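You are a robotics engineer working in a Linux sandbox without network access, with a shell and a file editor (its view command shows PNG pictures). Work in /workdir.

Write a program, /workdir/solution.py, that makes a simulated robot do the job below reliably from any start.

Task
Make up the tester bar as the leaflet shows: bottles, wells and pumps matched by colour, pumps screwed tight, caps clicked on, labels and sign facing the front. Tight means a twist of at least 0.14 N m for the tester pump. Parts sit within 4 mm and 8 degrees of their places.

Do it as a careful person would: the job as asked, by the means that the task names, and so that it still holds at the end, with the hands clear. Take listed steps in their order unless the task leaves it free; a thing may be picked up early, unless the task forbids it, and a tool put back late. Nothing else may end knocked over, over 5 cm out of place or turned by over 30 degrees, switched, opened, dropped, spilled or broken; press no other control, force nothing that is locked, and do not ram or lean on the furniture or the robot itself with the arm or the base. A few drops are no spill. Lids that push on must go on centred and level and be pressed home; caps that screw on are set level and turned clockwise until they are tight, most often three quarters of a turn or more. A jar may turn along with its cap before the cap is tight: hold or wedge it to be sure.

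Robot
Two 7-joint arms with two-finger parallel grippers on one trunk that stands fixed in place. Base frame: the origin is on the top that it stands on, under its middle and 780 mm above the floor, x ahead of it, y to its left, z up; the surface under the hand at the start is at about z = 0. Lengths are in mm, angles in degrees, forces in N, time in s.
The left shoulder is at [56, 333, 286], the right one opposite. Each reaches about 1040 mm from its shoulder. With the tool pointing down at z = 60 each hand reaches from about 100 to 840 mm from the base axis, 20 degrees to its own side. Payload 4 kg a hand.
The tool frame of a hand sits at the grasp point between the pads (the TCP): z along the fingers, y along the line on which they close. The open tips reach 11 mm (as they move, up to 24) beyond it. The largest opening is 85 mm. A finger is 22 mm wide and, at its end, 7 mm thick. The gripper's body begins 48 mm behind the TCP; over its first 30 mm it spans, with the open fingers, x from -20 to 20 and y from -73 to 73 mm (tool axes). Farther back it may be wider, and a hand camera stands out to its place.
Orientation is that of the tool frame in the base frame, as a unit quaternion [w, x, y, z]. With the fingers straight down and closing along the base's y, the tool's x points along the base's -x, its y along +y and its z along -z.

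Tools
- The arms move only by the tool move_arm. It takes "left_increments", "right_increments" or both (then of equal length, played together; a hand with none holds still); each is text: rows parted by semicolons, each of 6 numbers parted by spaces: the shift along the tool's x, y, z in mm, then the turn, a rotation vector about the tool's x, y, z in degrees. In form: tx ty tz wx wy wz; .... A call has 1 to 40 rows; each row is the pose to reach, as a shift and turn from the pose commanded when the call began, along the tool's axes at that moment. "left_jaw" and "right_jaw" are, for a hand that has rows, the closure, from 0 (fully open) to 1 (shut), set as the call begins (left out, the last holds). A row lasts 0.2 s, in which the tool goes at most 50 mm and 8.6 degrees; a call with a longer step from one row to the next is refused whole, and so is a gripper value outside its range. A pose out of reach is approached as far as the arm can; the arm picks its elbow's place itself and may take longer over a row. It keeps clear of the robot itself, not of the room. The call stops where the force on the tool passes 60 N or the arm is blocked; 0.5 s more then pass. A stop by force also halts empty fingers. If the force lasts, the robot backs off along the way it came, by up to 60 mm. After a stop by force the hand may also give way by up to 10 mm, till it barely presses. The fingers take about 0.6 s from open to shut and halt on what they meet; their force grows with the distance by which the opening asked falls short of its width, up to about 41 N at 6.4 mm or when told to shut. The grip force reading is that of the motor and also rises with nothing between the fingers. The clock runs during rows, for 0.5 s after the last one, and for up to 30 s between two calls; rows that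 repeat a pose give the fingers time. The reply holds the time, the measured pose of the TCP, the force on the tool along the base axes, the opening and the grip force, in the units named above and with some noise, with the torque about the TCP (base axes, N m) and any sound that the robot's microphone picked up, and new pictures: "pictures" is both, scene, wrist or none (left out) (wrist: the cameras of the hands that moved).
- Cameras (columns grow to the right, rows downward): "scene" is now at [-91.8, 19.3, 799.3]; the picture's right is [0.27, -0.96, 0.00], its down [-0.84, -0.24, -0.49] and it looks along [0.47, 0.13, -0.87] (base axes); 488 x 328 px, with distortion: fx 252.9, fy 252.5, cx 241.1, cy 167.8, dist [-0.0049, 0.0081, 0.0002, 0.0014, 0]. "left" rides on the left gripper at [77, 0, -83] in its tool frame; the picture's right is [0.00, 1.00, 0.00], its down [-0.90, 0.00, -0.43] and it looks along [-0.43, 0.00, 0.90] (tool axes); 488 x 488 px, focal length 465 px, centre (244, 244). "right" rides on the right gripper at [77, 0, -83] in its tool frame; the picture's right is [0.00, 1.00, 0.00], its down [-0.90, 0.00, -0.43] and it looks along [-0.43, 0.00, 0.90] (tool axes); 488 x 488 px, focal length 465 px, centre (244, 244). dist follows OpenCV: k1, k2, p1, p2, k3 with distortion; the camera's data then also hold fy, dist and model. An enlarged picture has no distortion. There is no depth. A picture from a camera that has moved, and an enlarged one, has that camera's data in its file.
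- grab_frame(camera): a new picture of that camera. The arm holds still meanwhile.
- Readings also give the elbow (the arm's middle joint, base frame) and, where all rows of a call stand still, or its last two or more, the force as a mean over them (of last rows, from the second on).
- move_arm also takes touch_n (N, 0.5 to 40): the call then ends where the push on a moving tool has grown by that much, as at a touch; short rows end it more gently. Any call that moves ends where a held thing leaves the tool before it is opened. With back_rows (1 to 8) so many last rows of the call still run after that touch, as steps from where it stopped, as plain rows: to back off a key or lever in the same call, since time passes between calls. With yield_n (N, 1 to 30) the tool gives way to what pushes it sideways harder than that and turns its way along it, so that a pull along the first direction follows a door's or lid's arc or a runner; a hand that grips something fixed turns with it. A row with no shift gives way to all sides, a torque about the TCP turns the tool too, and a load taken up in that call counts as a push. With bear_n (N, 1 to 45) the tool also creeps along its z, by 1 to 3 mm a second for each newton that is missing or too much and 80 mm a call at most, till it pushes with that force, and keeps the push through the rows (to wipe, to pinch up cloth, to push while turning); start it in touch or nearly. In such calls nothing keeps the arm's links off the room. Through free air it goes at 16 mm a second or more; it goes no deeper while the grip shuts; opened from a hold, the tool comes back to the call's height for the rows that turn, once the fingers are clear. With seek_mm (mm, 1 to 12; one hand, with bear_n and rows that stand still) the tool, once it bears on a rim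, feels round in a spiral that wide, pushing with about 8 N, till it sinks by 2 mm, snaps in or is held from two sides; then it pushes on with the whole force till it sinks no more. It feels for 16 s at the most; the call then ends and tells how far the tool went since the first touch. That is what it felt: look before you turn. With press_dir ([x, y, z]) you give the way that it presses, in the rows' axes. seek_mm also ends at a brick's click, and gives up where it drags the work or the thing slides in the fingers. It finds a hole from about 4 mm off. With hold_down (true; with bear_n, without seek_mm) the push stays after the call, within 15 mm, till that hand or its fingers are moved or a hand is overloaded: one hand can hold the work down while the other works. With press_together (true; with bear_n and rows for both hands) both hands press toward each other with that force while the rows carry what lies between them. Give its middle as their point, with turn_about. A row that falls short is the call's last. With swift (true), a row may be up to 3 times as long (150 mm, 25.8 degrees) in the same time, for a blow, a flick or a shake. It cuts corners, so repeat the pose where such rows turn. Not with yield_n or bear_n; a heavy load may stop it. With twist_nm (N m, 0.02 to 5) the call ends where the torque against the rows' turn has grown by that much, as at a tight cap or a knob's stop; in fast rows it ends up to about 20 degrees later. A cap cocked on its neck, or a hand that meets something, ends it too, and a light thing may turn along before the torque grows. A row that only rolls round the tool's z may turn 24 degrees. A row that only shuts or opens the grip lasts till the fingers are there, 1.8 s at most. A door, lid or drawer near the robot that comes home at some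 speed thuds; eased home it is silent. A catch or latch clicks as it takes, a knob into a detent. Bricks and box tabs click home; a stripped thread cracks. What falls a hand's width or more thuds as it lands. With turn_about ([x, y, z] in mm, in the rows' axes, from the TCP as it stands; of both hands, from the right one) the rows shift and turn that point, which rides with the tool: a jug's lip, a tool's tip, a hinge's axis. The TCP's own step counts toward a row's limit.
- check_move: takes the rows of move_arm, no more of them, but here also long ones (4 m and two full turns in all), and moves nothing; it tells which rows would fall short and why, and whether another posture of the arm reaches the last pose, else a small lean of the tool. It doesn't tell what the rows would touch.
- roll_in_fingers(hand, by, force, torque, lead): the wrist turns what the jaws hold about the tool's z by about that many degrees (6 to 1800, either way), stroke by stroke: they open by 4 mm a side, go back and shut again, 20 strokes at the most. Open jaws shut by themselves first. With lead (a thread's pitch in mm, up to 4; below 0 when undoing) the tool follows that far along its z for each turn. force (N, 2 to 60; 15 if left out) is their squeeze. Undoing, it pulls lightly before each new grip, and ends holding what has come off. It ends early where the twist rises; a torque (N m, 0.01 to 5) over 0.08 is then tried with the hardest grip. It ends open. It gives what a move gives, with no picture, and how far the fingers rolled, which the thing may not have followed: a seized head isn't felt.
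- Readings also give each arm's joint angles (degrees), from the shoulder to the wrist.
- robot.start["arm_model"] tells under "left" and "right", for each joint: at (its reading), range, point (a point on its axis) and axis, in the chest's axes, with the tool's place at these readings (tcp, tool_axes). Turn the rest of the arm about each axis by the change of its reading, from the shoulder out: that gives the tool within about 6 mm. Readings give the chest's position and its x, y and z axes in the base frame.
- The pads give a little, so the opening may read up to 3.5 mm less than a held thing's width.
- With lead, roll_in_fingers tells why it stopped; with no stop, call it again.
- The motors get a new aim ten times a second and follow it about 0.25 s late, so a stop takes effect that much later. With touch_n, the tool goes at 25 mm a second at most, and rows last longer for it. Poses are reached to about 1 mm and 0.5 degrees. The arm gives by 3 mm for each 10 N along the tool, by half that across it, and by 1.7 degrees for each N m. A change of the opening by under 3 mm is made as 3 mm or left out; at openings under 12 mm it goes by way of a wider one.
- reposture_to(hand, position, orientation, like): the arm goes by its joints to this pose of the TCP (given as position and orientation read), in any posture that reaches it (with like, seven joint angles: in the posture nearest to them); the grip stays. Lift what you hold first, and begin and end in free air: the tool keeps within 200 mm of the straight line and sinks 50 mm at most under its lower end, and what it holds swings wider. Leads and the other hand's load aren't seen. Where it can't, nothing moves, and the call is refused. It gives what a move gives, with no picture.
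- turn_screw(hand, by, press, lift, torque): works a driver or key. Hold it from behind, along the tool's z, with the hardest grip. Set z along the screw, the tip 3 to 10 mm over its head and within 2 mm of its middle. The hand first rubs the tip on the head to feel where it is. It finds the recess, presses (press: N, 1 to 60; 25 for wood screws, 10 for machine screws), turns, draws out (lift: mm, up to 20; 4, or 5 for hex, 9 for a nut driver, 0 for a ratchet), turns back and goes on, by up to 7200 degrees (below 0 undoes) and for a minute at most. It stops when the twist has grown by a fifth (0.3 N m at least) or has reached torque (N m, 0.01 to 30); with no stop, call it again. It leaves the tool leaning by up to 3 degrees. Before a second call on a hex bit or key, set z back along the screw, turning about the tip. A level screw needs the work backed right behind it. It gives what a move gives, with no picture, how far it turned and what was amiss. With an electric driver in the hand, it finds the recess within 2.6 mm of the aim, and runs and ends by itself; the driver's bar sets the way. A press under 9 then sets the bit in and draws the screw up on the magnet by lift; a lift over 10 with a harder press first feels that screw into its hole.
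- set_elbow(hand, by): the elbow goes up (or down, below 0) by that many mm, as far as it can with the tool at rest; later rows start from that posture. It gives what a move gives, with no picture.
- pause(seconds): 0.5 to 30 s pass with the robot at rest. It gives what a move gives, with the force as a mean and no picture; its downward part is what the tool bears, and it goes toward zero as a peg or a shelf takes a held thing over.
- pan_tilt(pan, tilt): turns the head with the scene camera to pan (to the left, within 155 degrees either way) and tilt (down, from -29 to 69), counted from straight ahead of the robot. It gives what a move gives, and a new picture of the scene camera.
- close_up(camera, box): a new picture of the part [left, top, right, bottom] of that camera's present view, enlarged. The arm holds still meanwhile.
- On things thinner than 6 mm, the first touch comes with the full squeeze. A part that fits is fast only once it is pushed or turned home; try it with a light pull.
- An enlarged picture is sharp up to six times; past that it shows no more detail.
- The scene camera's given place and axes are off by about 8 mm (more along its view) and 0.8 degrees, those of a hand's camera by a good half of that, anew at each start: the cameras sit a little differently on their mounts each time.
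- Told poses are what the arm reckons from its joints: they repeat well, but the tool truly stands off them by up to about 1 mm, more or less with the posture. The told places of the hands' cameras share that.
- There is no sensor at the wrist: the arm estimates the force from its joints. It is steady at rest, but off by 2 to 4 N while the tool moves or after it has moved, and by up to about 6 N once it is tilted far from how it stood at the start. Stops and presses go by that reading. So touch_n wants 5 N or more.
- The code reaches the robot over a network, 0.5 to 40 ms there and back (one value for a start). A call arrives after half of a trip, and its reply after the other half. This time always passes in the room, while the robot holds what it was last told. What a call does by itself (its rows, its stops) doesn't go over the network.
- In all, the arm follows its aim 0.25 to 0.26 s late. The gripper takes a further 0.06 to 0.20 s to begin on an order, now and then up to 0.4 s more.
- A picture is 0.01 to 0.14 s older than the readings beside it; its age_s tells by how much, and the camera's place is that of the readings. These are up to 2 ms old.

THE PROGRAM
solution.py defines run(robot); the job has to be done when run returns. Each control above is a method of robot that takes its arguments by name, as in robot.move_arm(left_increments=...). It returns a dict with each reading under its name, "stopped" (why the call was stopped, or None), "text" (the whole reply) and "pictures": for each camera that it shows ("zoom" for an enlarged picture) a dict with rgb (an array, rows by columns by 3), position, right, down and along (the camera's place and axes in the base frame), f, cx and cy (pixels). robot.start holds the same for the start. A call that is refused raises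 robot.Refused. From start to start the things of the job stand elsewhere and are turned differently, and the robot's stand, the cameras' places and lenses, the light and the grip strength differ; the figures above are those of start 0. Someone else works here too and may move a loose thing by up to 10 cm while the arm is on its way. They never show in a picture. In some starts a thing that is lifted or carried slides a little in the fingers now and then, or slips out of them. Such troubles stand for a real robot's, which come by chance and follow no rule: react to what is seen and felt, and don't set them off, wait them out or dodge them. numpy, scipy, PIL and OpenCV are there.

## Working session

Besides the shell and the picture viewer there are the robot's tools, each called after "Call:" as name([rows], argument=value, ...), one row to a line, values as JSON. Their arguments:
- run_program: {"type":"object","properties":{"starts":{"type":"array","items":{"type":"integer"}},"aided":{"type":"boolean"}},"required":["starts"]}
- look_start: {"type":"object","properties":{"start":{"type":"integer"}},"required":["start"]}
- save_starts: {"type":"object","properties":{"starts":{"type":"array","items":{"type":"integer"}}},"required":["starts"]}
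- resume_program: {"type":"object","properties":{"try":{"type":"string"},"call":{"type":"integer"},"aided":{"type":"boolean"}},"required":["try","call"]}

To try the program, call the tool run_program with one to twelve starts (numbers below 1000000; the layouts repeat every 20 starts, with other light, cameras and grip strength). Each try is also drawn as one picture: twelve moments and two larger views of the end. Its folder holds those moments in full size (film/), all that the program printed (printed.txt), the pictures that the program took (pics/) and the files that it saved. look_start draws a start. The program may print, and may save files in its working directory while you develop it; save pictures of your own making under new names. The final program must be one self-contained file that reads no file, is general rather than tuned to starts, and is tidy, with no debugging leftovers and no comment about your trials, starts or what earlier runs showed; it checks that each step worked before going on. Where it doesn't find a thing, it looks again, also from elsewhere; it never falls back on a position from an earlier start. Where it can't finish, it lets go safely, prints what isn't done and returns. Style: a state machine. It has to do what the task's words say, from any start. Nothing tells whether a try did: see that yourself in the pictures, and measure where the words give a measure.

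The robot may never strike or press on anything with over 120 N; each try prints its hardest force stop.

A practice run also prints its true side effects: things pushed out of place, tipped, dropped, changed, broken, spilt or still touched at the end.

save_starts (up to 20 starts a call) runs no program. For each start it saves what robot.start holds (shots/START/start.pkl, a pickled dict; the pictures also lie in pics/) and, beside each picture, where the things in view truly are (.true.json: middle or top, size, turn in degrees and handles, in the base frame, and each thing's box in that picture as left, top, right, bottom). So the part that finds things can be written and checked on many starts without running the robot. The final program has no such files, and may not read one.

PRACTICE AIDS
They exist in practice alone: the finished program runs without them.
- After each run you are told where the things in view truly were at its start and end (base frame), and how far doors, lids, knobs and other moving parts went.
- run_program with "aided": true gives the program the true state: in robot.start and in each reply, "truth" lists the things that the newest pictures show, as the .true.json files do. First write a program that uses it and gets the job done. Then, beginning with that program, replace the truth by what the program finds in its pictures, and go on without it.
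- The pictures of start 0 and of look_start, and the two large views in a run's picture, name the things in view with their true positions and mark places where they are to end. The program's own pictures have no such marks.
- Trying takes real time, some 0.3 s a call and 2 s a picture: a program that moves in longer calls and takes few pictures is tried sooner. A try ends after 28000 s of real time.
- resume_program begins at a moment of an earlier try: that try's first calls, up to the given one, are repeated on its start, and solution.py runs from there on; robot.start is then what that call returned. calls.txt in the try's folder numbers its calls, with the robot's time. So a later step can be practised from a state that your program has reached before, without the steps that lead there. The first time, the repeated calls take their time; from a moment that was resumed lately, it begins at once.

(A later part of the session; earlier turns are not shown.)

View /workdir/pics/s0.png

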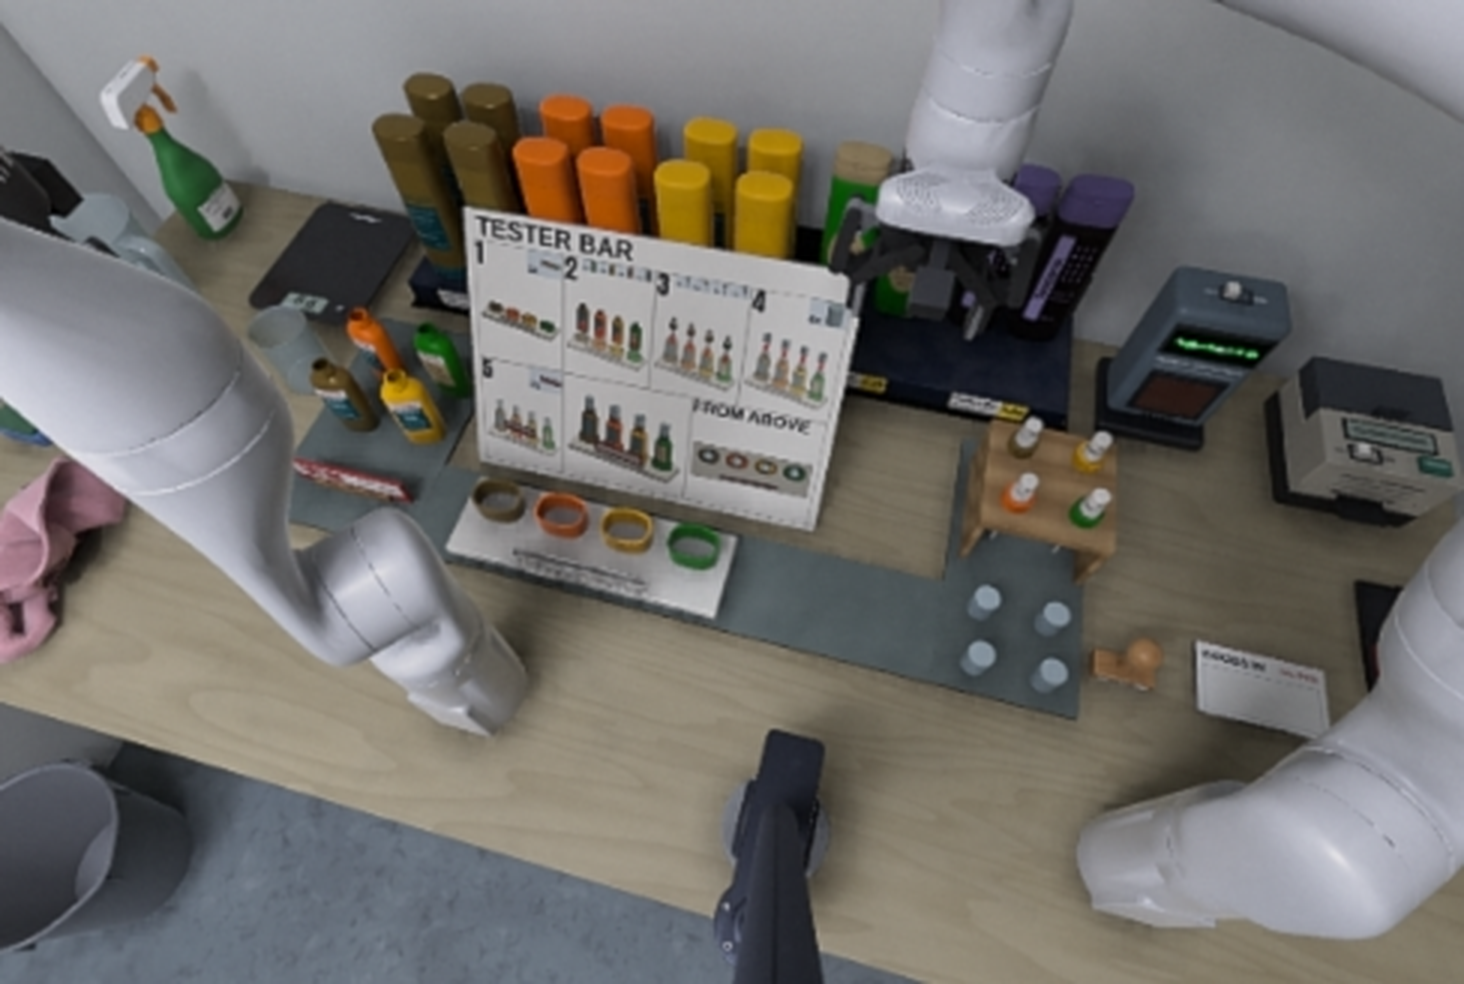

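View /workdir/pics/m0.png

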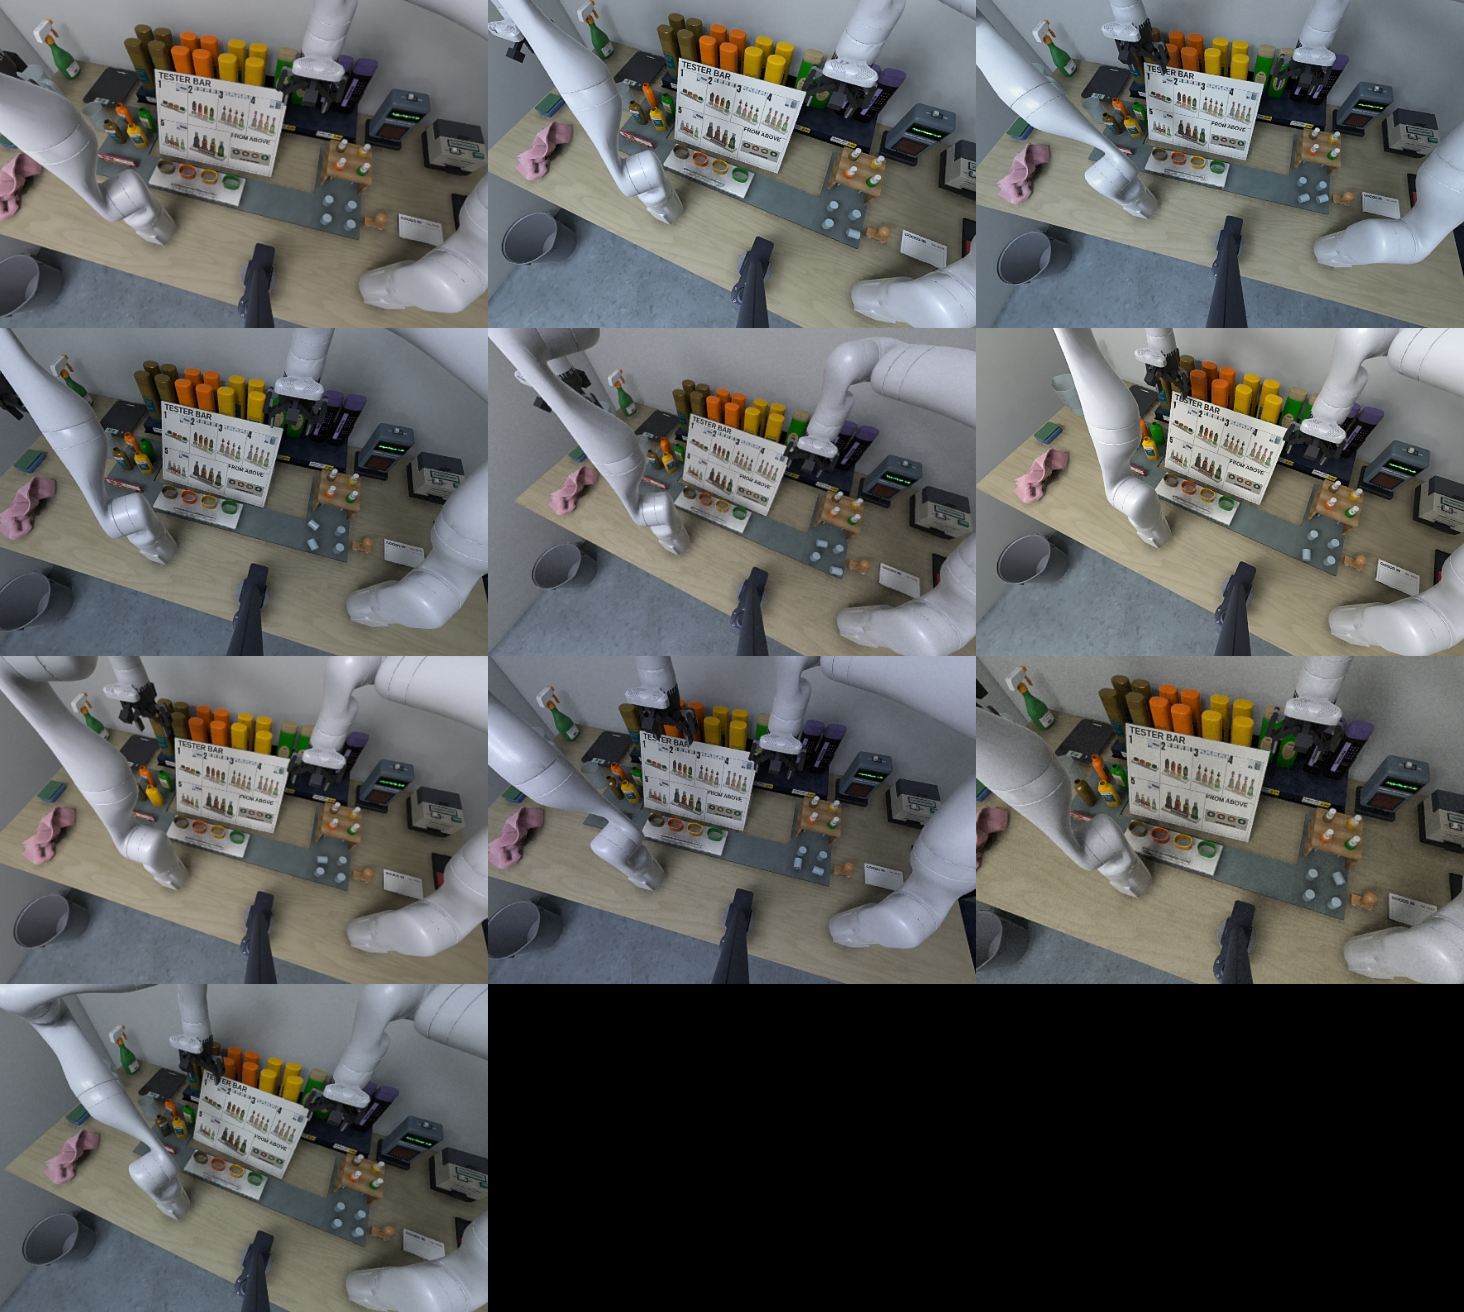

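View /workdir/pics/m1.png

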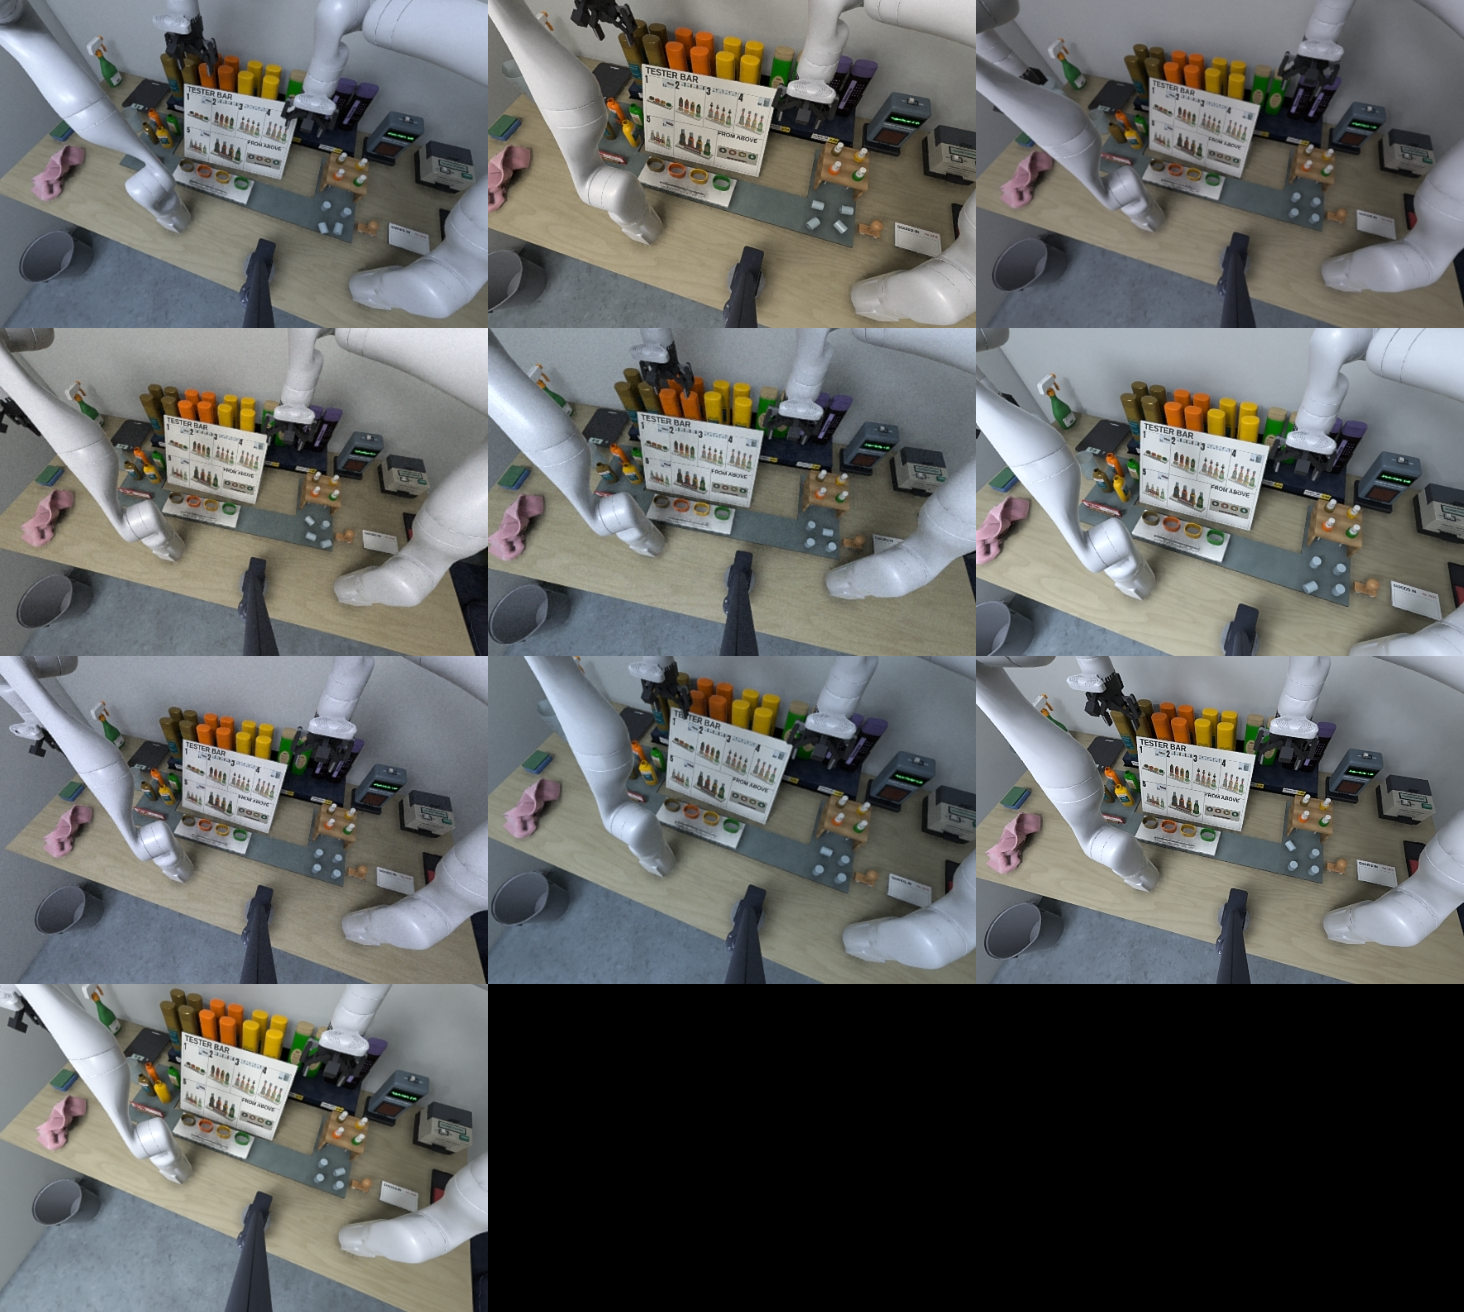

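```bash
cd /workdir; python3 -c "
import json,pickle
for s in range(20):
    d=pickle.load(open(f'shots/{s}/start.pkl','rb'))
    print('==',s,d['left_position'],d['right_position'],d['head pan, tilt'],d['chest position'],d['left_joint angles'][0::6], d['pictures']['scene']['f'],d['pictures']['left']['f'],d['pictures']['right']['f'])
    T={}
    for c in ['scene','left','right']:
        for t in json.load(open(f'shots/{s}/pics/000_{c}.true.json'))['things']:
            T[(t['name'],tuple(t['centre']))]=t
    for n in ['tester bottle','tester sign','tester pump','dust cap']:
        print('  ',n[-6:],' '.join('(%d,%d,%d y%d t%d)'%(*t['centre'],t.get('yaw',0),t.get('tilt',0)) for k,t in T.items() if k[0]==n))
    o=set(k[0] for k in T)-set(['tester bottle','tester sign','tester pump','dust cap','flip lid','conditioner bottle'])
    if o: print(o)
"
```

```text
== 0 [209.2, 646.1, 320.3] [375.7, -13.5, 336.2] [15.8, 60.8] [-0.1, -0.1, 285.8] [-49.9, -112.9] 252.9 464.8 464.8
   bottle (335,615,66 y-82 t0) (413,610,66 y-104 t0) (340,525,66 y-70 t0) (415,522,66 y-96 t0)
   r sign (245,575,29 y-90 t0)
   r pump (440,-171,79 y-90 t0) (370,-171,79 y-90 t0) (440,-241,79 y-90 t0) (370,-241,79 y-90 t0)
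   st cap (217,-168,25 y180 t0) (217,-240,25 y180 t0) (281,-168,25 y180 t0) (281,-240,25 y180 t0)
== 1 [266.8, 758.2, 287.9] [375.6, -20.8, 346.2] [24.8, 63.1] [-0.1, 0.1, 285.9] [-47.8, -106.1] 246.0 464.8 464.8
   bottle (335,615,66 y-82 t0) (429,618,66 y64 t0) (340,525,66 y-70 t0) (415,522,66 y-96 t0)
   r sign (245,575,29 y-90 t0)
   r pump (440,-171,79 y-90 t0) (370,-171,79 y-90 t0) (440,-241,79 y-90 t0) (370,-241,79 y-90 t0)
   st cap (217,-168,25 y180 t0) (221,-249,21 y97 t90) (281,-168,25 y180 t0) (281,-240,25 y180 t0)
{'lab beaker'}
== 2 [410.9, 356.8, 314.3] [450.8, -90.8, 300.3] [13.5, 65.5] [-0.1, -0.1, 285.9] [116.3, 133.8] 216.7 464.8 464.8
   bottle (335,565,66 y-82 t0) (413,560,66 y-104 t0) (340,475,66 y-70 t0) (415,472,66 y-96 t0)
   r sign (245,525,29 y-90 t0)
   r pump (440,-221,79 y-90 t0) (370,-221,79 y-90 t0) (440,-291,79 y-90 t0) (370,-291,79 y-90 t0)
   st cap (220,-231,21 y121 t90) (234,-297,21 y-61 t90) (281,-218,25 y180 t0) (281,-290,25 y180 t0)
== 3 [259.4, 761.8, 299.8] [375.8, 11.9, 358.0] [16.0, 60.6] [0.0, -0.2, 286.0] [-36.8, -97.3] 234.6 464.8 464.8
   bottle (335,615,66 y-82 t0) (413,610,66 y-104 t0) (340,525,66 y-70 t0) (403,537,66 y176 t0)
   r sign (245,575,29 y-90 t0)
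   r pump (440,-171,79 y-90 t0) (370,-171,79 y-90 t0) (440,-241,79 y-90 t0) (370,-241,79 y-90 t0)
   st cap (209,-158,21 y36 t90) (217,-240,25 y180 t0) (281,-151,21 y61 t90) (281,-240,25 y180 t0)
{'lab beaker'}
== 4 [211.7, 645.6, 373.6] [375.7, -8.4, 280.9] [25.2, 59.2] [0.2, 0.1, 286.0] [-32.5, -111.6] 206.1 464.8 464.8
   bottle (335,615,66 y-82 t0) (421,603,66 y-177 t0) (348,541,66 y-29 t0) (415,522,66 y-96 t0)
   r sign (245,575,29 y-90 t0)
   r pump (440,-171,79 y-90 t0) (370,-171,79 y-90 t0) (440,-241,79 y-90 t0) (370,-241,79 y-90 t0)
   st cap (217,-168,25 y180 t0) (200,-248,21 y-78 t90) (280,-181,21 y101 t90) (281,-240,25 y180 t0)
== 5 [442.3, 443.6, 284.7] [375.5, -27.4, 290.3] [24.9, 61.6] [0.0, 0.1, 285.7] [7.6, -154.4] 233.4 464.8 464.8
   bottle (421,620,66 y74 t0) (340,525,66 y-70 t0) (421,542,66 y139 t0)
   r sign (245,575,29 y-90 t0)
   r pump (440,-171,79 y-90 t0) (370,-171,79 y-90 t0) (440,-241,79 y-90 t0) (370,-241,79 y-90 t0)
   st cap (206,-168,21 y16 t90) (217,-240,25 y180 t0) (281,-168,25 y180 t0) (281,-240,25 y180 t0)
== 6 [413.0, 471.6, 338.1] [373.9, -41.1, 297.2] [17.1, 61.0] [0.2, 0.1, 285.6] [0.5, -152.6] 222.7 464.8 464.8
   bottle (335,615,66 y-82 t0) (413,610,66 y-104 t0) (331,531,66 y112 t0) (415,522,66 y-96 t0)
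   r sign (245,575,29 y-90 t0)
   r pump (440,-171,79 y-90 t0) (370,-171,79 y-90 t0) (440,-241,79 y-90 t0) (370,-241,79 y-90 t0)
   st cap (217,-168,25 y180 t0) (217,-240,25 y180 t0) (269,-172,21 y-78 t90) (281,-240,25 y180 t0)
== 7 [360.7, 285.5, 365.0] [376.1, 0.2, 298.6] [15.0, 60.8] [-0.0, -0.0, 286.0] [104.2, 145.2] 228.9 464.8 464.8
   bottle (347,596,66 y29 t0) (413,610,66 y-104 t0) (340,525,66 y-70 t0) (415,522,66 y-96 t0)
   r sign 
   r pump (440,-171,79 y-90 t0) (370,-171,79 y-90 t0) (440,-241,79 y-90 t0) (370,-241,79 y-90 t0)
   st cap (233,-161,21 y178 t90) (225,-230,21 y-99 t90) (281,-168,25 y180 t0) (281,-240,25 y180 t0)
{'leaflet'}
== 8 [196.5, 652.0, 350.6] [376.1, -14.0, 341.4] [18.0, 60.2] [-0.0, -0.1, 285.8] [-59.2, -111.7] 261.0 464.8 464.8
   bottle (272,605,66 y-171 t0) (381,607,66 y21 t0) (290,525,66 y-70 t0) (365,522,66 y-96 t0)
   r sign (195,575,29 y-90 t0)
   r pump (390,-171,79 y-90 t0) (320,-171,79 y-90 t0) (390,-241,79 y-90 t0) (320,-241,79 y-90 t0)
   st cap (167,-168,25 y180 t0) (167,-240,25 y180 t0) (231,-168,25 y180 t0) (246,-247,21 y-148 t90)
== 9 [407.4, 360.1, 314.4] [373.1, -46.7, 324.8] [22.8, 58.3] [-0.0, -0.1, 285.8] [115.2, 134.3] 216.7 464.8 464.8
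   bottle (323,547,66 y-22 t0) (413,560,66 y-104 t0) (340,475,66 y-70 t0) (415,472,66 y-96 t0)
   r sign (245,525,29 y-90 t0)
   r pump (440,-221,79 y-90 t0) (370,-221,79 y-90 t0) (440,-291,79 y-90 t0) (370,-291,79 y-90 t0)
   st cap (217,-218,25 y180 t0) (217,-290,25 y180 t0) (281,-218,25 y180 t0) (281,-290,25 y180 t0)
== 10 [415.2, 350.9, 382.2] [376.6, -3.1, 289.7] [19.2, 60.4] [0.1, 0.2, 285.9] [112.4, 150.2] 217.9 464.8 464.8
   bottle (341,596,66 y-115 t0) (413,610,66 y-104 t0) (340,525,66 y-70 t0) (415,522,66 y-96 t0)
   r sign 
   r pump (440,-171,79 y-90 t0) (370,-171,79 y-90 t0) (440,-241,79 y-90 t0) (370,-241,79 y-90 t0)
   st cap (199,-174,21 y-150 t90) (214,-223,21 y-6 t90) (281,-168,25 y180 t0) (281,-240,25 y180 t0)
== 11 [441.1, 504.1, 361.1] [375.6, -23.7, 280.8] [17.0, 60.6] [0.1, 0.0, 285.8] [-0.5, -146.7] 261.6 464.8 464.8
   bottle (335,615,66 y-82 t0) (413,610,66 y-104 t0) (340,511,66 y6 t0) (415,522,66 y-96 t0)
   r sign (245,575,29 y-90 t0)
   r pump (440,-171,79 y-90 t0) (370,-171,79 y-90 t0) (440,-241,79 y-90 t0) (370,-241,79 y-90 t0)
   st cap (218,-153,21 y142 t90) (233,-233,21 y-127 t90) (282,-157,21 y-90 t90) (292,-245,21 y97 t90)
== 12 [213.8, 644.9, 308.5] [456.1, -59.5, 366.3] [15.8, 60.7] [-0.0, -0.2, 285.8] [-49.2, -113.5] 218.1 464.8 464.8
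   bottle (346,606,66 y114 t0) (413,610,66 y-104 t0) (340,525,66 y-70 t0) (415,522,66 y-96 t0)
   r sign (245,575,29 y-90 t0)
   r pump (440,-171,79 y-90 t0) (370,-171,79 y-90 t0) (440,-241,79 y-90 t0) (370,-241,79 y-90 t0)
   st cap (217,-168,25 y180 t0) (217,-240,25 y180 t0) (281,-168,25 y180 t0) (281,-240,25 y180 t0)
== 13 [268.3, 757.5, 308.4] [376.1, -7.3, 334.6] [12.4, 60.6] [-0.2, -0.1, 285.8] [-39.9, -101.8] 200.6 464.8 464.8
   bottle (335,615,66 y-82 t0) (413,610,66 y-104 t0) (340,525,66 y-70 t0) (415,522,66 y-96 t0)
   r sign (245,575,29 y-90 t0)
   r pump (440,-171,79 y-90 t0) (370,-171,79 y-90 t0) (440,-241,79 y-90 t0) (370,-241,79 y-90 t0)
   st cap (223,-188,21 y-102 t90) (205,-246,21 y-60 t90) (289,-181,21 y-131 t90) (281,-240,25 y180 t0)
{'lab beaker'}
== 14 [451.0, 303.3, 334.6] [371.9, -56.9, 305.1] [11.3, 62.7] [-0.1, -0.2, 285.8] [-32.5, 163.4] 224.8 464.8 464.8
   bottle (273,574,66 y-61 t0) (363,560,66 y-104 t0) (290,475,66 y-70 t0) (365,472,66 y-96 t0)
   r sign (195,525,29 y-90 t0)
   r pump (390,-221,79 y-90 t0) (320,-221,79 y-90 t0) (390,-291,79 y-90 t0) (320,-291,79 y-90 t0)
   st cap (167,-218,25 y180 t0) (167,-290,25 y180 t0) (231,-218,25 y180 t0) (221,-278,21 y-89 t90)
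== 15 [266.2, 757.6, 281.1] [374.8, -24.7, 305.8] [18.6, 54.3] [-0.0, 0.1, 285.6] [-52.6, -108.9] 256.1 464.8 464.8
   bottle (335,615,66 y-82 t0) (413,610,66 y-104 t0) (326,529,66 y10 t0) (415,522,66 y-96 t0)
   r sign (245,575,29 y-90 t0)
   r pump (440,-171,79 y-90 t0) (370,-171,79 y-90 t0) (440,-241,79 y-90 t0) (370,-241,79 y-90 t0)
   st cap (201,-163,21 y131 t90) (217,-240,25 y180 t0) (281,-168,25 y180 t0) (281,-240,25 y180 t0)
{'lab beaker'}
== 16 [264.9, 759.2, 281.9] [374.4, -35.8, 380.9] [17.8, 60.5] [0.0, 0.1, 285.7] [-44.4, -103.5] 204.5 464.8 464.8
   bottle (335,615,66 y-82 t0) (413,610,66 y-104 t0) (340,525,66 y-70 t0) (415,522,66 y-96 t0)
   r sign (245,575,29 y-90 t0)
   r pump (440,-171,79 y-90 t0) (370,-171,79 y-90 t0) (440,-241,79 y-90 t0) (370,-241,79 y-90 t0)
   st cap (217,-168,25 y180 t0) (217,-240,25 y180 t0) (281,-168,25 y180 t0) (281,-240,25 y180 t0)
{'lab beaker'}
== 17 [435.6, 421.9, 299.0] [375.8, -20.5, 329.3] [21.3, 62.8] [0.1, -0.1, 285.9] [9.0, -159.3] 241.8 464.8 464.8
   bottle (335,615,66 y-82 t0) (413,610,66 y-104 t0) (340,525,66 y-70 t0) (415,522,66 y-96 t0)
   r sign (245,575,29 y-90 t0)
   r pump (440,-171,79 y-90 t0) (370,-171,79 y-90 t0) (440,-241,79 y-90 t0) (370,-241,79 y-90 t0)
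   st cap (217,-168,25 y180 t0) (217,-240,25 y180 t0) (295,-181,21 y86 t90) (281,-240,25 y180 t0)
== 18 [430.3, 455.8, 343.9] [374.2, -32.3, 345.5] [13.3, 61.0] [0.0, 0.0, 285.9] [9.8, -153.1] 220.4 464.8 464.8
   bottle (335,615,66 y-82 t0) (413,610,66 y-104 t0) (340,525,66 y-70 t0) (415,522,66 y-96 t0)
   r sign (245,575,29 y-90 t0)
   r pump (440,-171,79 y-90 t0) (370,-171,79 y-90 t0) (440,-241,79 y-90 t0) (370,-241,79 y-90 t0)
   st cap (217,-168,25 y180 t0) (217,-240,25 y180 t0) (294,-156,21 y42 t90) (281,-240,25 y180 t0)
== 19 [265.2, 759.1, 298.4] [375.0, -34.3, 340.5] [20.9, 66.6] [-0.1, 0.1, 285.8] [-44.6, -104.0] 214.6 464.8 464.8
   bottle (335,615,66 y-82 t0) (395,618,66 y53 t0) (328,534,66 y130 t0) (415,522,66 y-96 t0)
   r sign (245,575,29 y-90 t0)
   r pump (440,-171,79 y-90 t0) (370,-171,79 y-90 t0) (440,-241,79 y-90 t0) (370,-241,79 y-90 t0)
   st cap (217,-168,25 y180 t0) (217,-240,25 y180 t0) (281,-168,25 y180 t0) (272,-234,21 y127 t90)
{'lab beaker'}
```

View /workdir/runs/002_start1/pics/000_scene.png

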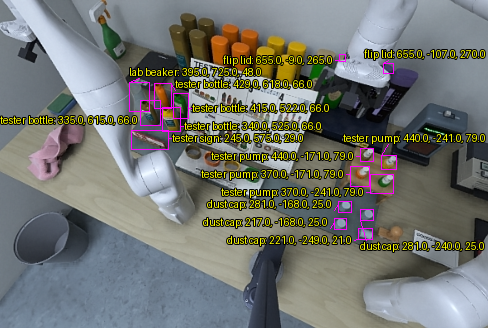

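```bash
cd /workdir; cat > solution.py <<'EOF'
import numpy as np
from PIL import Image
def run(robot):
    print([a for a in dir(robot) if not a.startswith('_')])
    for t in robot.start.get('truth',[]): print(t)
    boxes={'a':[152,66,222,126],'b':[215,80,288,140],'c':[152,115,232,168],'d':[215,125,285,180],'bar':[145,150,250,210],'pump':[315,132,380,198],'caps':[312,188,365,238],'bot':[92,98,165,172]}
    for k,b in boxes.items():
        r=robot.close_up(camera='scene',box=b)
        p=r['pictures']['zoom']
        print(k,p['rgb'].shape,{a:v for a,v in p.items() if a!='rgb'}, r['clock'] if 'clock' in r else r.keys())
        Image.fromarray(p['rgb']).save(f'z_{k}.png')
    print(r['text'])
EOF
```

```text
(no output)
```

Call:
run_program(starts=[0], aided=true)

```text
start 0: the program ran to its end; ended at 1 s after 8 calls; force stops 0; side effects: none; picture: runs/003_start0/film.png
truly, at the start (base frame, mm): tester bottle middle [335.0, 615.0, 66.0], turned -82.0 degrees; tester bottle middle [413.0, 610.0, 66.0], turned -104.0 degrees; tester bottle middle [340.0, 525.0, 66.0], turned -70.0 degrees; tester bottle middle [415.0, 522.0, 66.0], turned -96.0 degrees; tester sign middle [245.0, 575.0, 29.0], turned -90.0 degrees; tester pump middle [440.0, -171.0, 79.0], turned -90.0 degrees; dust cap middle [217.0, -168.0, 25.0], turned 180.0 degrees; tester pump middle [370.0, -171.0, 79.0], turned -90.0 degrees; dust cap middle [217.0, -240.0, 25.0], turned 180.0 degrees; tester pump middle [440.0, -241.0, 79.0], turned -90.0 degrees; dust cap middle [281.0, -168.0, 25.0], turned 180.0 degrees; tester pump middle [370.0, -241.0, 79.0], turned -90.0 degrees; dust cap middle [281.0, -240.0, 25.0], turned 180.0 degrees; flip lid middle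 [655.0, 65.0, 265.0], turned to -0.0 degrees (shut 0.0, open 165.0); flip lid middle [655.0, -107.0, 270.0], turned to -0.0 degrees (shut 0.0, open 165.0); conditioner bottle middle [581.0, 158.0, 161.0], turned -89.0 degrees
truly, at the end (base frame, mm): tester bottle middle [335.0, 615.0, 66.0], turned -82.0 degrees; tester bottle middle [413.0, 610.0, 66.0], turned -104.0 degrees; tester bottle middle [340.0, 525.0, 66.0], turned -70.0 degrees; tester bottle middle [415.0, 522.0, 66.0], turned -96.0 degrees; tester sign middle [245.0, 575.0, 29.0], turned -90.0 degrees; tester pump middle [440.0, -171.0, 79.0], turned -90.0 degrees; dust cap middle [217.0, -168.0, 25.0], turned 180.0 degrees; tester pump middle [370.0, -171.0, 79.0], turned -90.0 degrees; dust cap middle [217.0, -240.0, 25.0], turned 180.0 degrees; tester pump middle [440.0, -241.0, 79.0], turned -90.0 degrees; dust cap middle [281.0, -168.0, 25.0], turned 180.0 degrees; tester pump middle [370.0, -241.0, 79.0], turned -90.0 degrees; dust cap middle [281.0, -240.0, 25.0], turned 180.0 degrees; flip lid middle [655.0, 65.0, 265.0], turned to -0.0 degrees (shut 0.0, open 165.0); flip lid middle [655.0, -107.0, 270.0], turned to -0.0 degrees (shut 0.0, open 165.0); conditioner bottle middle [581.0, 158.0, 161.0], turned -89.0 degrees
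truly, parts that move: flip lid turns from 0 (shut) to 165 (open) degrees: -0 at the start, -0 to -0 on the way, -0 at the end; flip lid turns from 0 (shut) to 165 (open) degrees: -0 at the start, -0 to -0 on the way, -0 at the end
 (327, 488, 3) {'position': array([-91.9,  19.3, 799.3]), 'right': array([ 0.2718, -0.9624,  0.    ]), 'down': array([-0.84  , -0.2372, -0.488 ]), 'along': array([ 0.4697,  0.1326, -0.8728]), 'f': 1375.3, 'cx': 187.6, 'cy': 478.8, 'age_s': 0.044} dict_keys(['stopped', 'text', '5.44 times; it has an f, cx and cy of its own', 'truth', 'pictures'])
c (327, 488, 3) {'position': array([-91.9,  19.3, 799.3]), 'right': array([ 0.2718, -0.9624,  0.    ]), 'down': array([-0.84  , -0.2372, -0.488 ]), 'along': array([ 0.4697,  0.1326, -0.8728]), 'f': 1539.3, 'cx': 543.4, 'cy': 324.5, 'age_s': 0.02} dict_keys(['stopped', 'text', '6.09 times; it has an f, cx and cy of its own', 'truth', 'pictures'])
d (327, 488, 3) {'position': array([-91.9,  19.3, 799.3]), 'right': array([ 0.2718, -0.9624,  0.    ]), 'down': array([-0.84  , -0.2372, -0.488 ]), 'along': array([ 0.4697,  0.1326, -0.8728]), 'f': 1501.3, 'cx': 191.0, 'cy': 254.6, 'age_s': 0.021} dict_keys(['stopped', 'text', '5.94 times; it has an f, cx and cy of its own', 'truth', 'pictures'])
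bar (327, 488, 3) {'position': array([-91.9,  19.3, 799.3]), 'right': array([ 0.2718, -0.9624,  0.    ]), 'down': array([-0.84  , -0.2372, -0.488 ]), 'along': array([ 0.4697,  0.1326, -0.8728]), 'f': 1173.2, 'cx': 446.8, 'cy': 107.0, 'age_s': 0.031} dict_keys(['stopped', 'text', '4.64 times; it has an f, cx and cy of its own', 'truth', 'pictures'])
pump (327, 488, 3) {'position': array([-91.9,  19.3, 799.3]), 'right': array([ 0.2718, -0.9624,  0.    ]), 'down': array([-0.84  , -0.2372, -0.488 ]), 'along': array([ 0.4697,  0.1326, -0.8728]), 'f': 1253.0, 'cx': -282.4, 'cy': 177.6, 'age_s': 0.017} dict_keys(['stopped', 'text', '4.95 times; it has an f, cx and cy of its own', 'truth', 'pictures'])
caps (327, 488, 3) {'position': array([-91.9,  19.3, 799.3]), 'right': array([ 0.2718, -0.9624,  0.    ]), 'down': array([-0.84  , -0.2372, -0.488 ]), 'along': array([ 0.4697,  0.1326, -0.8728]), 'f': 1655.4, 'cx': -392.9, 'cy': -132.4, 'age_s': 0.027} dict_keys(['stopped', 'text', '6.55 times; it has an f, cx and cy of its own', 'truth', 'pictures'])
bot (327, 488, 3) {'position': array([-91.9,  19.3, 799.3]), 'right': array([ 0.2718, -0.9624,  0.    ]), 'down': array([-0.84  , -0.2372, -0.488 ]), 'along': array([ 0.4697,  0.1326, -0.8728]), 'f': 1114.7, 'cx': 741.5, 'cy': 308.8, 'age_s': 0.038} dict_keys(['stopped', 'text', '4.41 times; it has an f, cx and cy of its own', 'truth', 'pictures'])
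4.41 times; it has an f, cx and cy of its own
```

```bash
cd /workdir; ls runs/003_start0 runs/003_start0/*/; head -c 3000 runs/003_start0/printed.txt; cat runs/003_start0/calls.txt
```

```text
runs/003_start0:
calls.txt
film
film.png
pics
printed.txt
solution.py
z_a.png
z_b.png
z_bar.png
z_bot.png
z_c.png
z_caps.png
z_d.png
z_pump.png

runs/003_start0/film/:
00_0s.png
01_0s.png
02_0s.png
03_0s.png
04_0s.png
05_0s.png
06_1s.png
07_1s.png
08_1s.png
09_1s.png
10_1s.png
11_1s.png

runs/003_start0/pics/:
000_left.json
000_left.png
000_right.json
000_right.png
000_scene.json
000_scene.png
001_zoom.json
001_zoom.png
002_zoom.json
002_zoom.png
003_zoom.json
003_zoom.png
004_zoom.json
004_zoom.png
005_zoom.json
005_zoom.png
006_zoom.json
006_zoom.png
007_zoom.json
007_zoom.png
008_zoom.json
008_zoom.png
['Refused', 'start']
{'name': 'tester bottle', 'centre': [335.0, 615.0, 66.0], 'size': [48.0, 32.0, 116.0], 'yaw': -82.0, 'tilt': 0, 'foot_top_z': [8.0, 124.0]}
{'name': 'tester bottle', 'centre': [413.0, 610.0, 66.0], 'size': [48.0, 32.0, 116.0], 'yaw': -104.0, 'tilt': 0, 'foot_top_z': [8.0, 124.0]}
{'name': 'tester bottle', 'centre': [340.0, 525.0, 66.0], 'size': [48.0, 32.0, 116.0], 'yaw': -70.0, 'tilt': 0, 'foot_top_z': [8.0, 124.0]}
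{'name': 'tester bottle', 'centre': [415.0, 522.0, 66.0], 'size': [48.0, 32.0, 116.0], 'yaw': -96.0, 'tilt': 0, 'foot_top_z': [8.0, 124.0]}
{'name': 'tester sign', 'centre': [245.0, 575.0, 29.0], 'size': [150.0, 4.0, 42.0], 'yaw': -90.0, 'tilt': 0, 'foot_top_z': [8.0, 50.0]}
{'name': 'tester pump', 'centre': [440.0, -171.0, 79.0], 'size': [30.0, 30.0, 131.0], 'yaw': -90.0, 'tilt': 0, 'foot_top_z': [13.0, 144.0]}
{'name': 'dust cap', 'centre': [217.0, -168.0, 25.0], 'size': [26.0, 26.0, 34.0], 'yaw': 180.0, 'tilt': 0, 'foot_top_z': [8.0, 42.0]}
{'name': 'tester pump', 'centre': [370.0, -171.0, 79.0], 'size': [30.0, 30.0, 131.0], 'yaw': -90.0, 'tilt': 0, 'foot_top_z': [13.0, 144.0]}
{'name': 'dust cap', 'centre': [217.0, -240.0, 25.0], 'size': [26.0, 26.0, 34.0], 'yaw': 180.0, 'tilt': 0, 'foot_top_z': [8.0, 42.0]}
{'name': 'tester pump', 'centre': [440.0, -241.0, 79.0], 'size': [30.0, 30.0, 131.0], 'yaw': -90.0, 'tilt': 0, 'foot_top_z': [13.0, 144.0]}
{'name': 'dust cap', 'centre': [281.0, -168.0, 25.0], 'size': [26.0, 26.0, 34.0], 'yaw': 180.0, 'tilt': 0, 'foot_top_z': [8.0, 42.0]}
{'name': 'tester pump', 'centre': [370.0, -241.0, 79.0], 'size': [30.0, 30.0, 131.0], 'yaw': -90.0, 'tilt': 0, 'foot_top_z': [13.0, 144.0]}
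{'name': 'dust cap', 'centre': [281.0, -240.0, 25.0], 'size': [26.0, 26.0, 34.0], 'yaw': 180.0, 'tilt': 0, 'foot_top_z': [8.0, 42.0]}
{'name': 'flip lid', 'centre': [655.0, 65.0, 265.0], 'handles': [[635.0, 65.0, 262.0]], 'moves': 'turns', 'axis': [0.04, 1.0, 0.0], 'pivot': [673.0, 64.0, 261.0], 'now': -0.0, 'shut_open': [0.0, 165.0]}
{'name': 'flip lid', 'centre': [655.0, -107.0, 270.0], 'handles': [[635.0, -107.0, 267.0]], 'moves': 'turns', 'axis': [0.04, 1.0, 0.0], 'pivot': [673.0, -108.0, 266.0], 'now': -0.0, 'shut_open': [0.0, 165.0]}
{'name': 'conditioner bottle', 'centre': [581.0, 158.0, 161.0], 'size': [62.0, 44.0, 213.0], 'yaw': -89.0, 'tilt': 0, 'foot_top_z': [55.0, 268.0]}
a (327, 488, 3) {'position': array([-91.8,  19.3, 799.3]), 'right': array([ 0.2717, -0.9624,  0.    ]), 'down': array([-0.84  , -0.2371, -0.488 ]), 'along': array([ 0.4697,  0.1326, -0.8728]), 'f': 1375.3, 'cx': 538.9, 'cy': 555.3, 'age_s': 0.044} dict_keys(['stopped', 'text', '5.44 times; it has an f, cx and cy of its own', 'truth', 'pictures'])
b (327, 488, 3) {'position': array([-91.9,  19.3, 799.3]), 'right': array([ 0.2718, -0.9624,  0.    ]), 'down': array([-0.84  , -0.2372, -0.488 ]), 'along': array([ 0.4697,  0.1326, -0.8728]), 'f': 1375.3, 'cx': 187.6, 'cy': 478.8, 'age_s': 0.044} dict_keys(['stopped', 'text', 1 0.0 s close_up
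2 0.1 s close_up
3 0.2 s close_up
4 0.3 s close_up
5 0.5 s close_up
6 0.6 s close_up
7 0.7 s close_up
8 0.8 s close_up
```

```bash
cd /workdir; cat > mont.py <<'EOF'
import sys
from PIL import Image, ImageDraw
def mont(out, files, cols=3, scale=1.0):
    ims=[Image.open(f).convert('RGB') for f in files]
    ims=[i.resize((int(i.width*scale),int(i.height*scale)),Image.LANCZOS) for i in ims]
    w=max(i.width for i in ims); h=max(i.height for i in ims)
    rows=(len(ims)+cols-1)//cols
    W=Image.new('RGB',(w*cols,h*rows))
    d=ImageDraw.Draw(W)
    for k,i in enumerate(ims):
        W.paste(i,((k%cols)*w,(k//cols)*h))
        d.text(((k%cols)*w+2,(k//cols)*h+2),'/'.join(files[k].split('/')[-3:]).replace('pics/','')[-34:],fill=(255,0,255))
    W.save(out)
if __name__=='__main__':
    mont(sys.argv[1],sys.argv[4:],int(sys.argv[2]),float(sys.argv[3]))
EOF
R=runs/003_start0; python3 mont.py pics/a.png 2 1.6 $R/z_a.png $R/z_b.png $R/z_c.png $R/z_d.png;  python3 mont.py pics/b.png 2 1.6 $R/z_bar.png $R/z_pump.png $R/z_caps.png $R/z_bot.png
```

```text
(no output)
```

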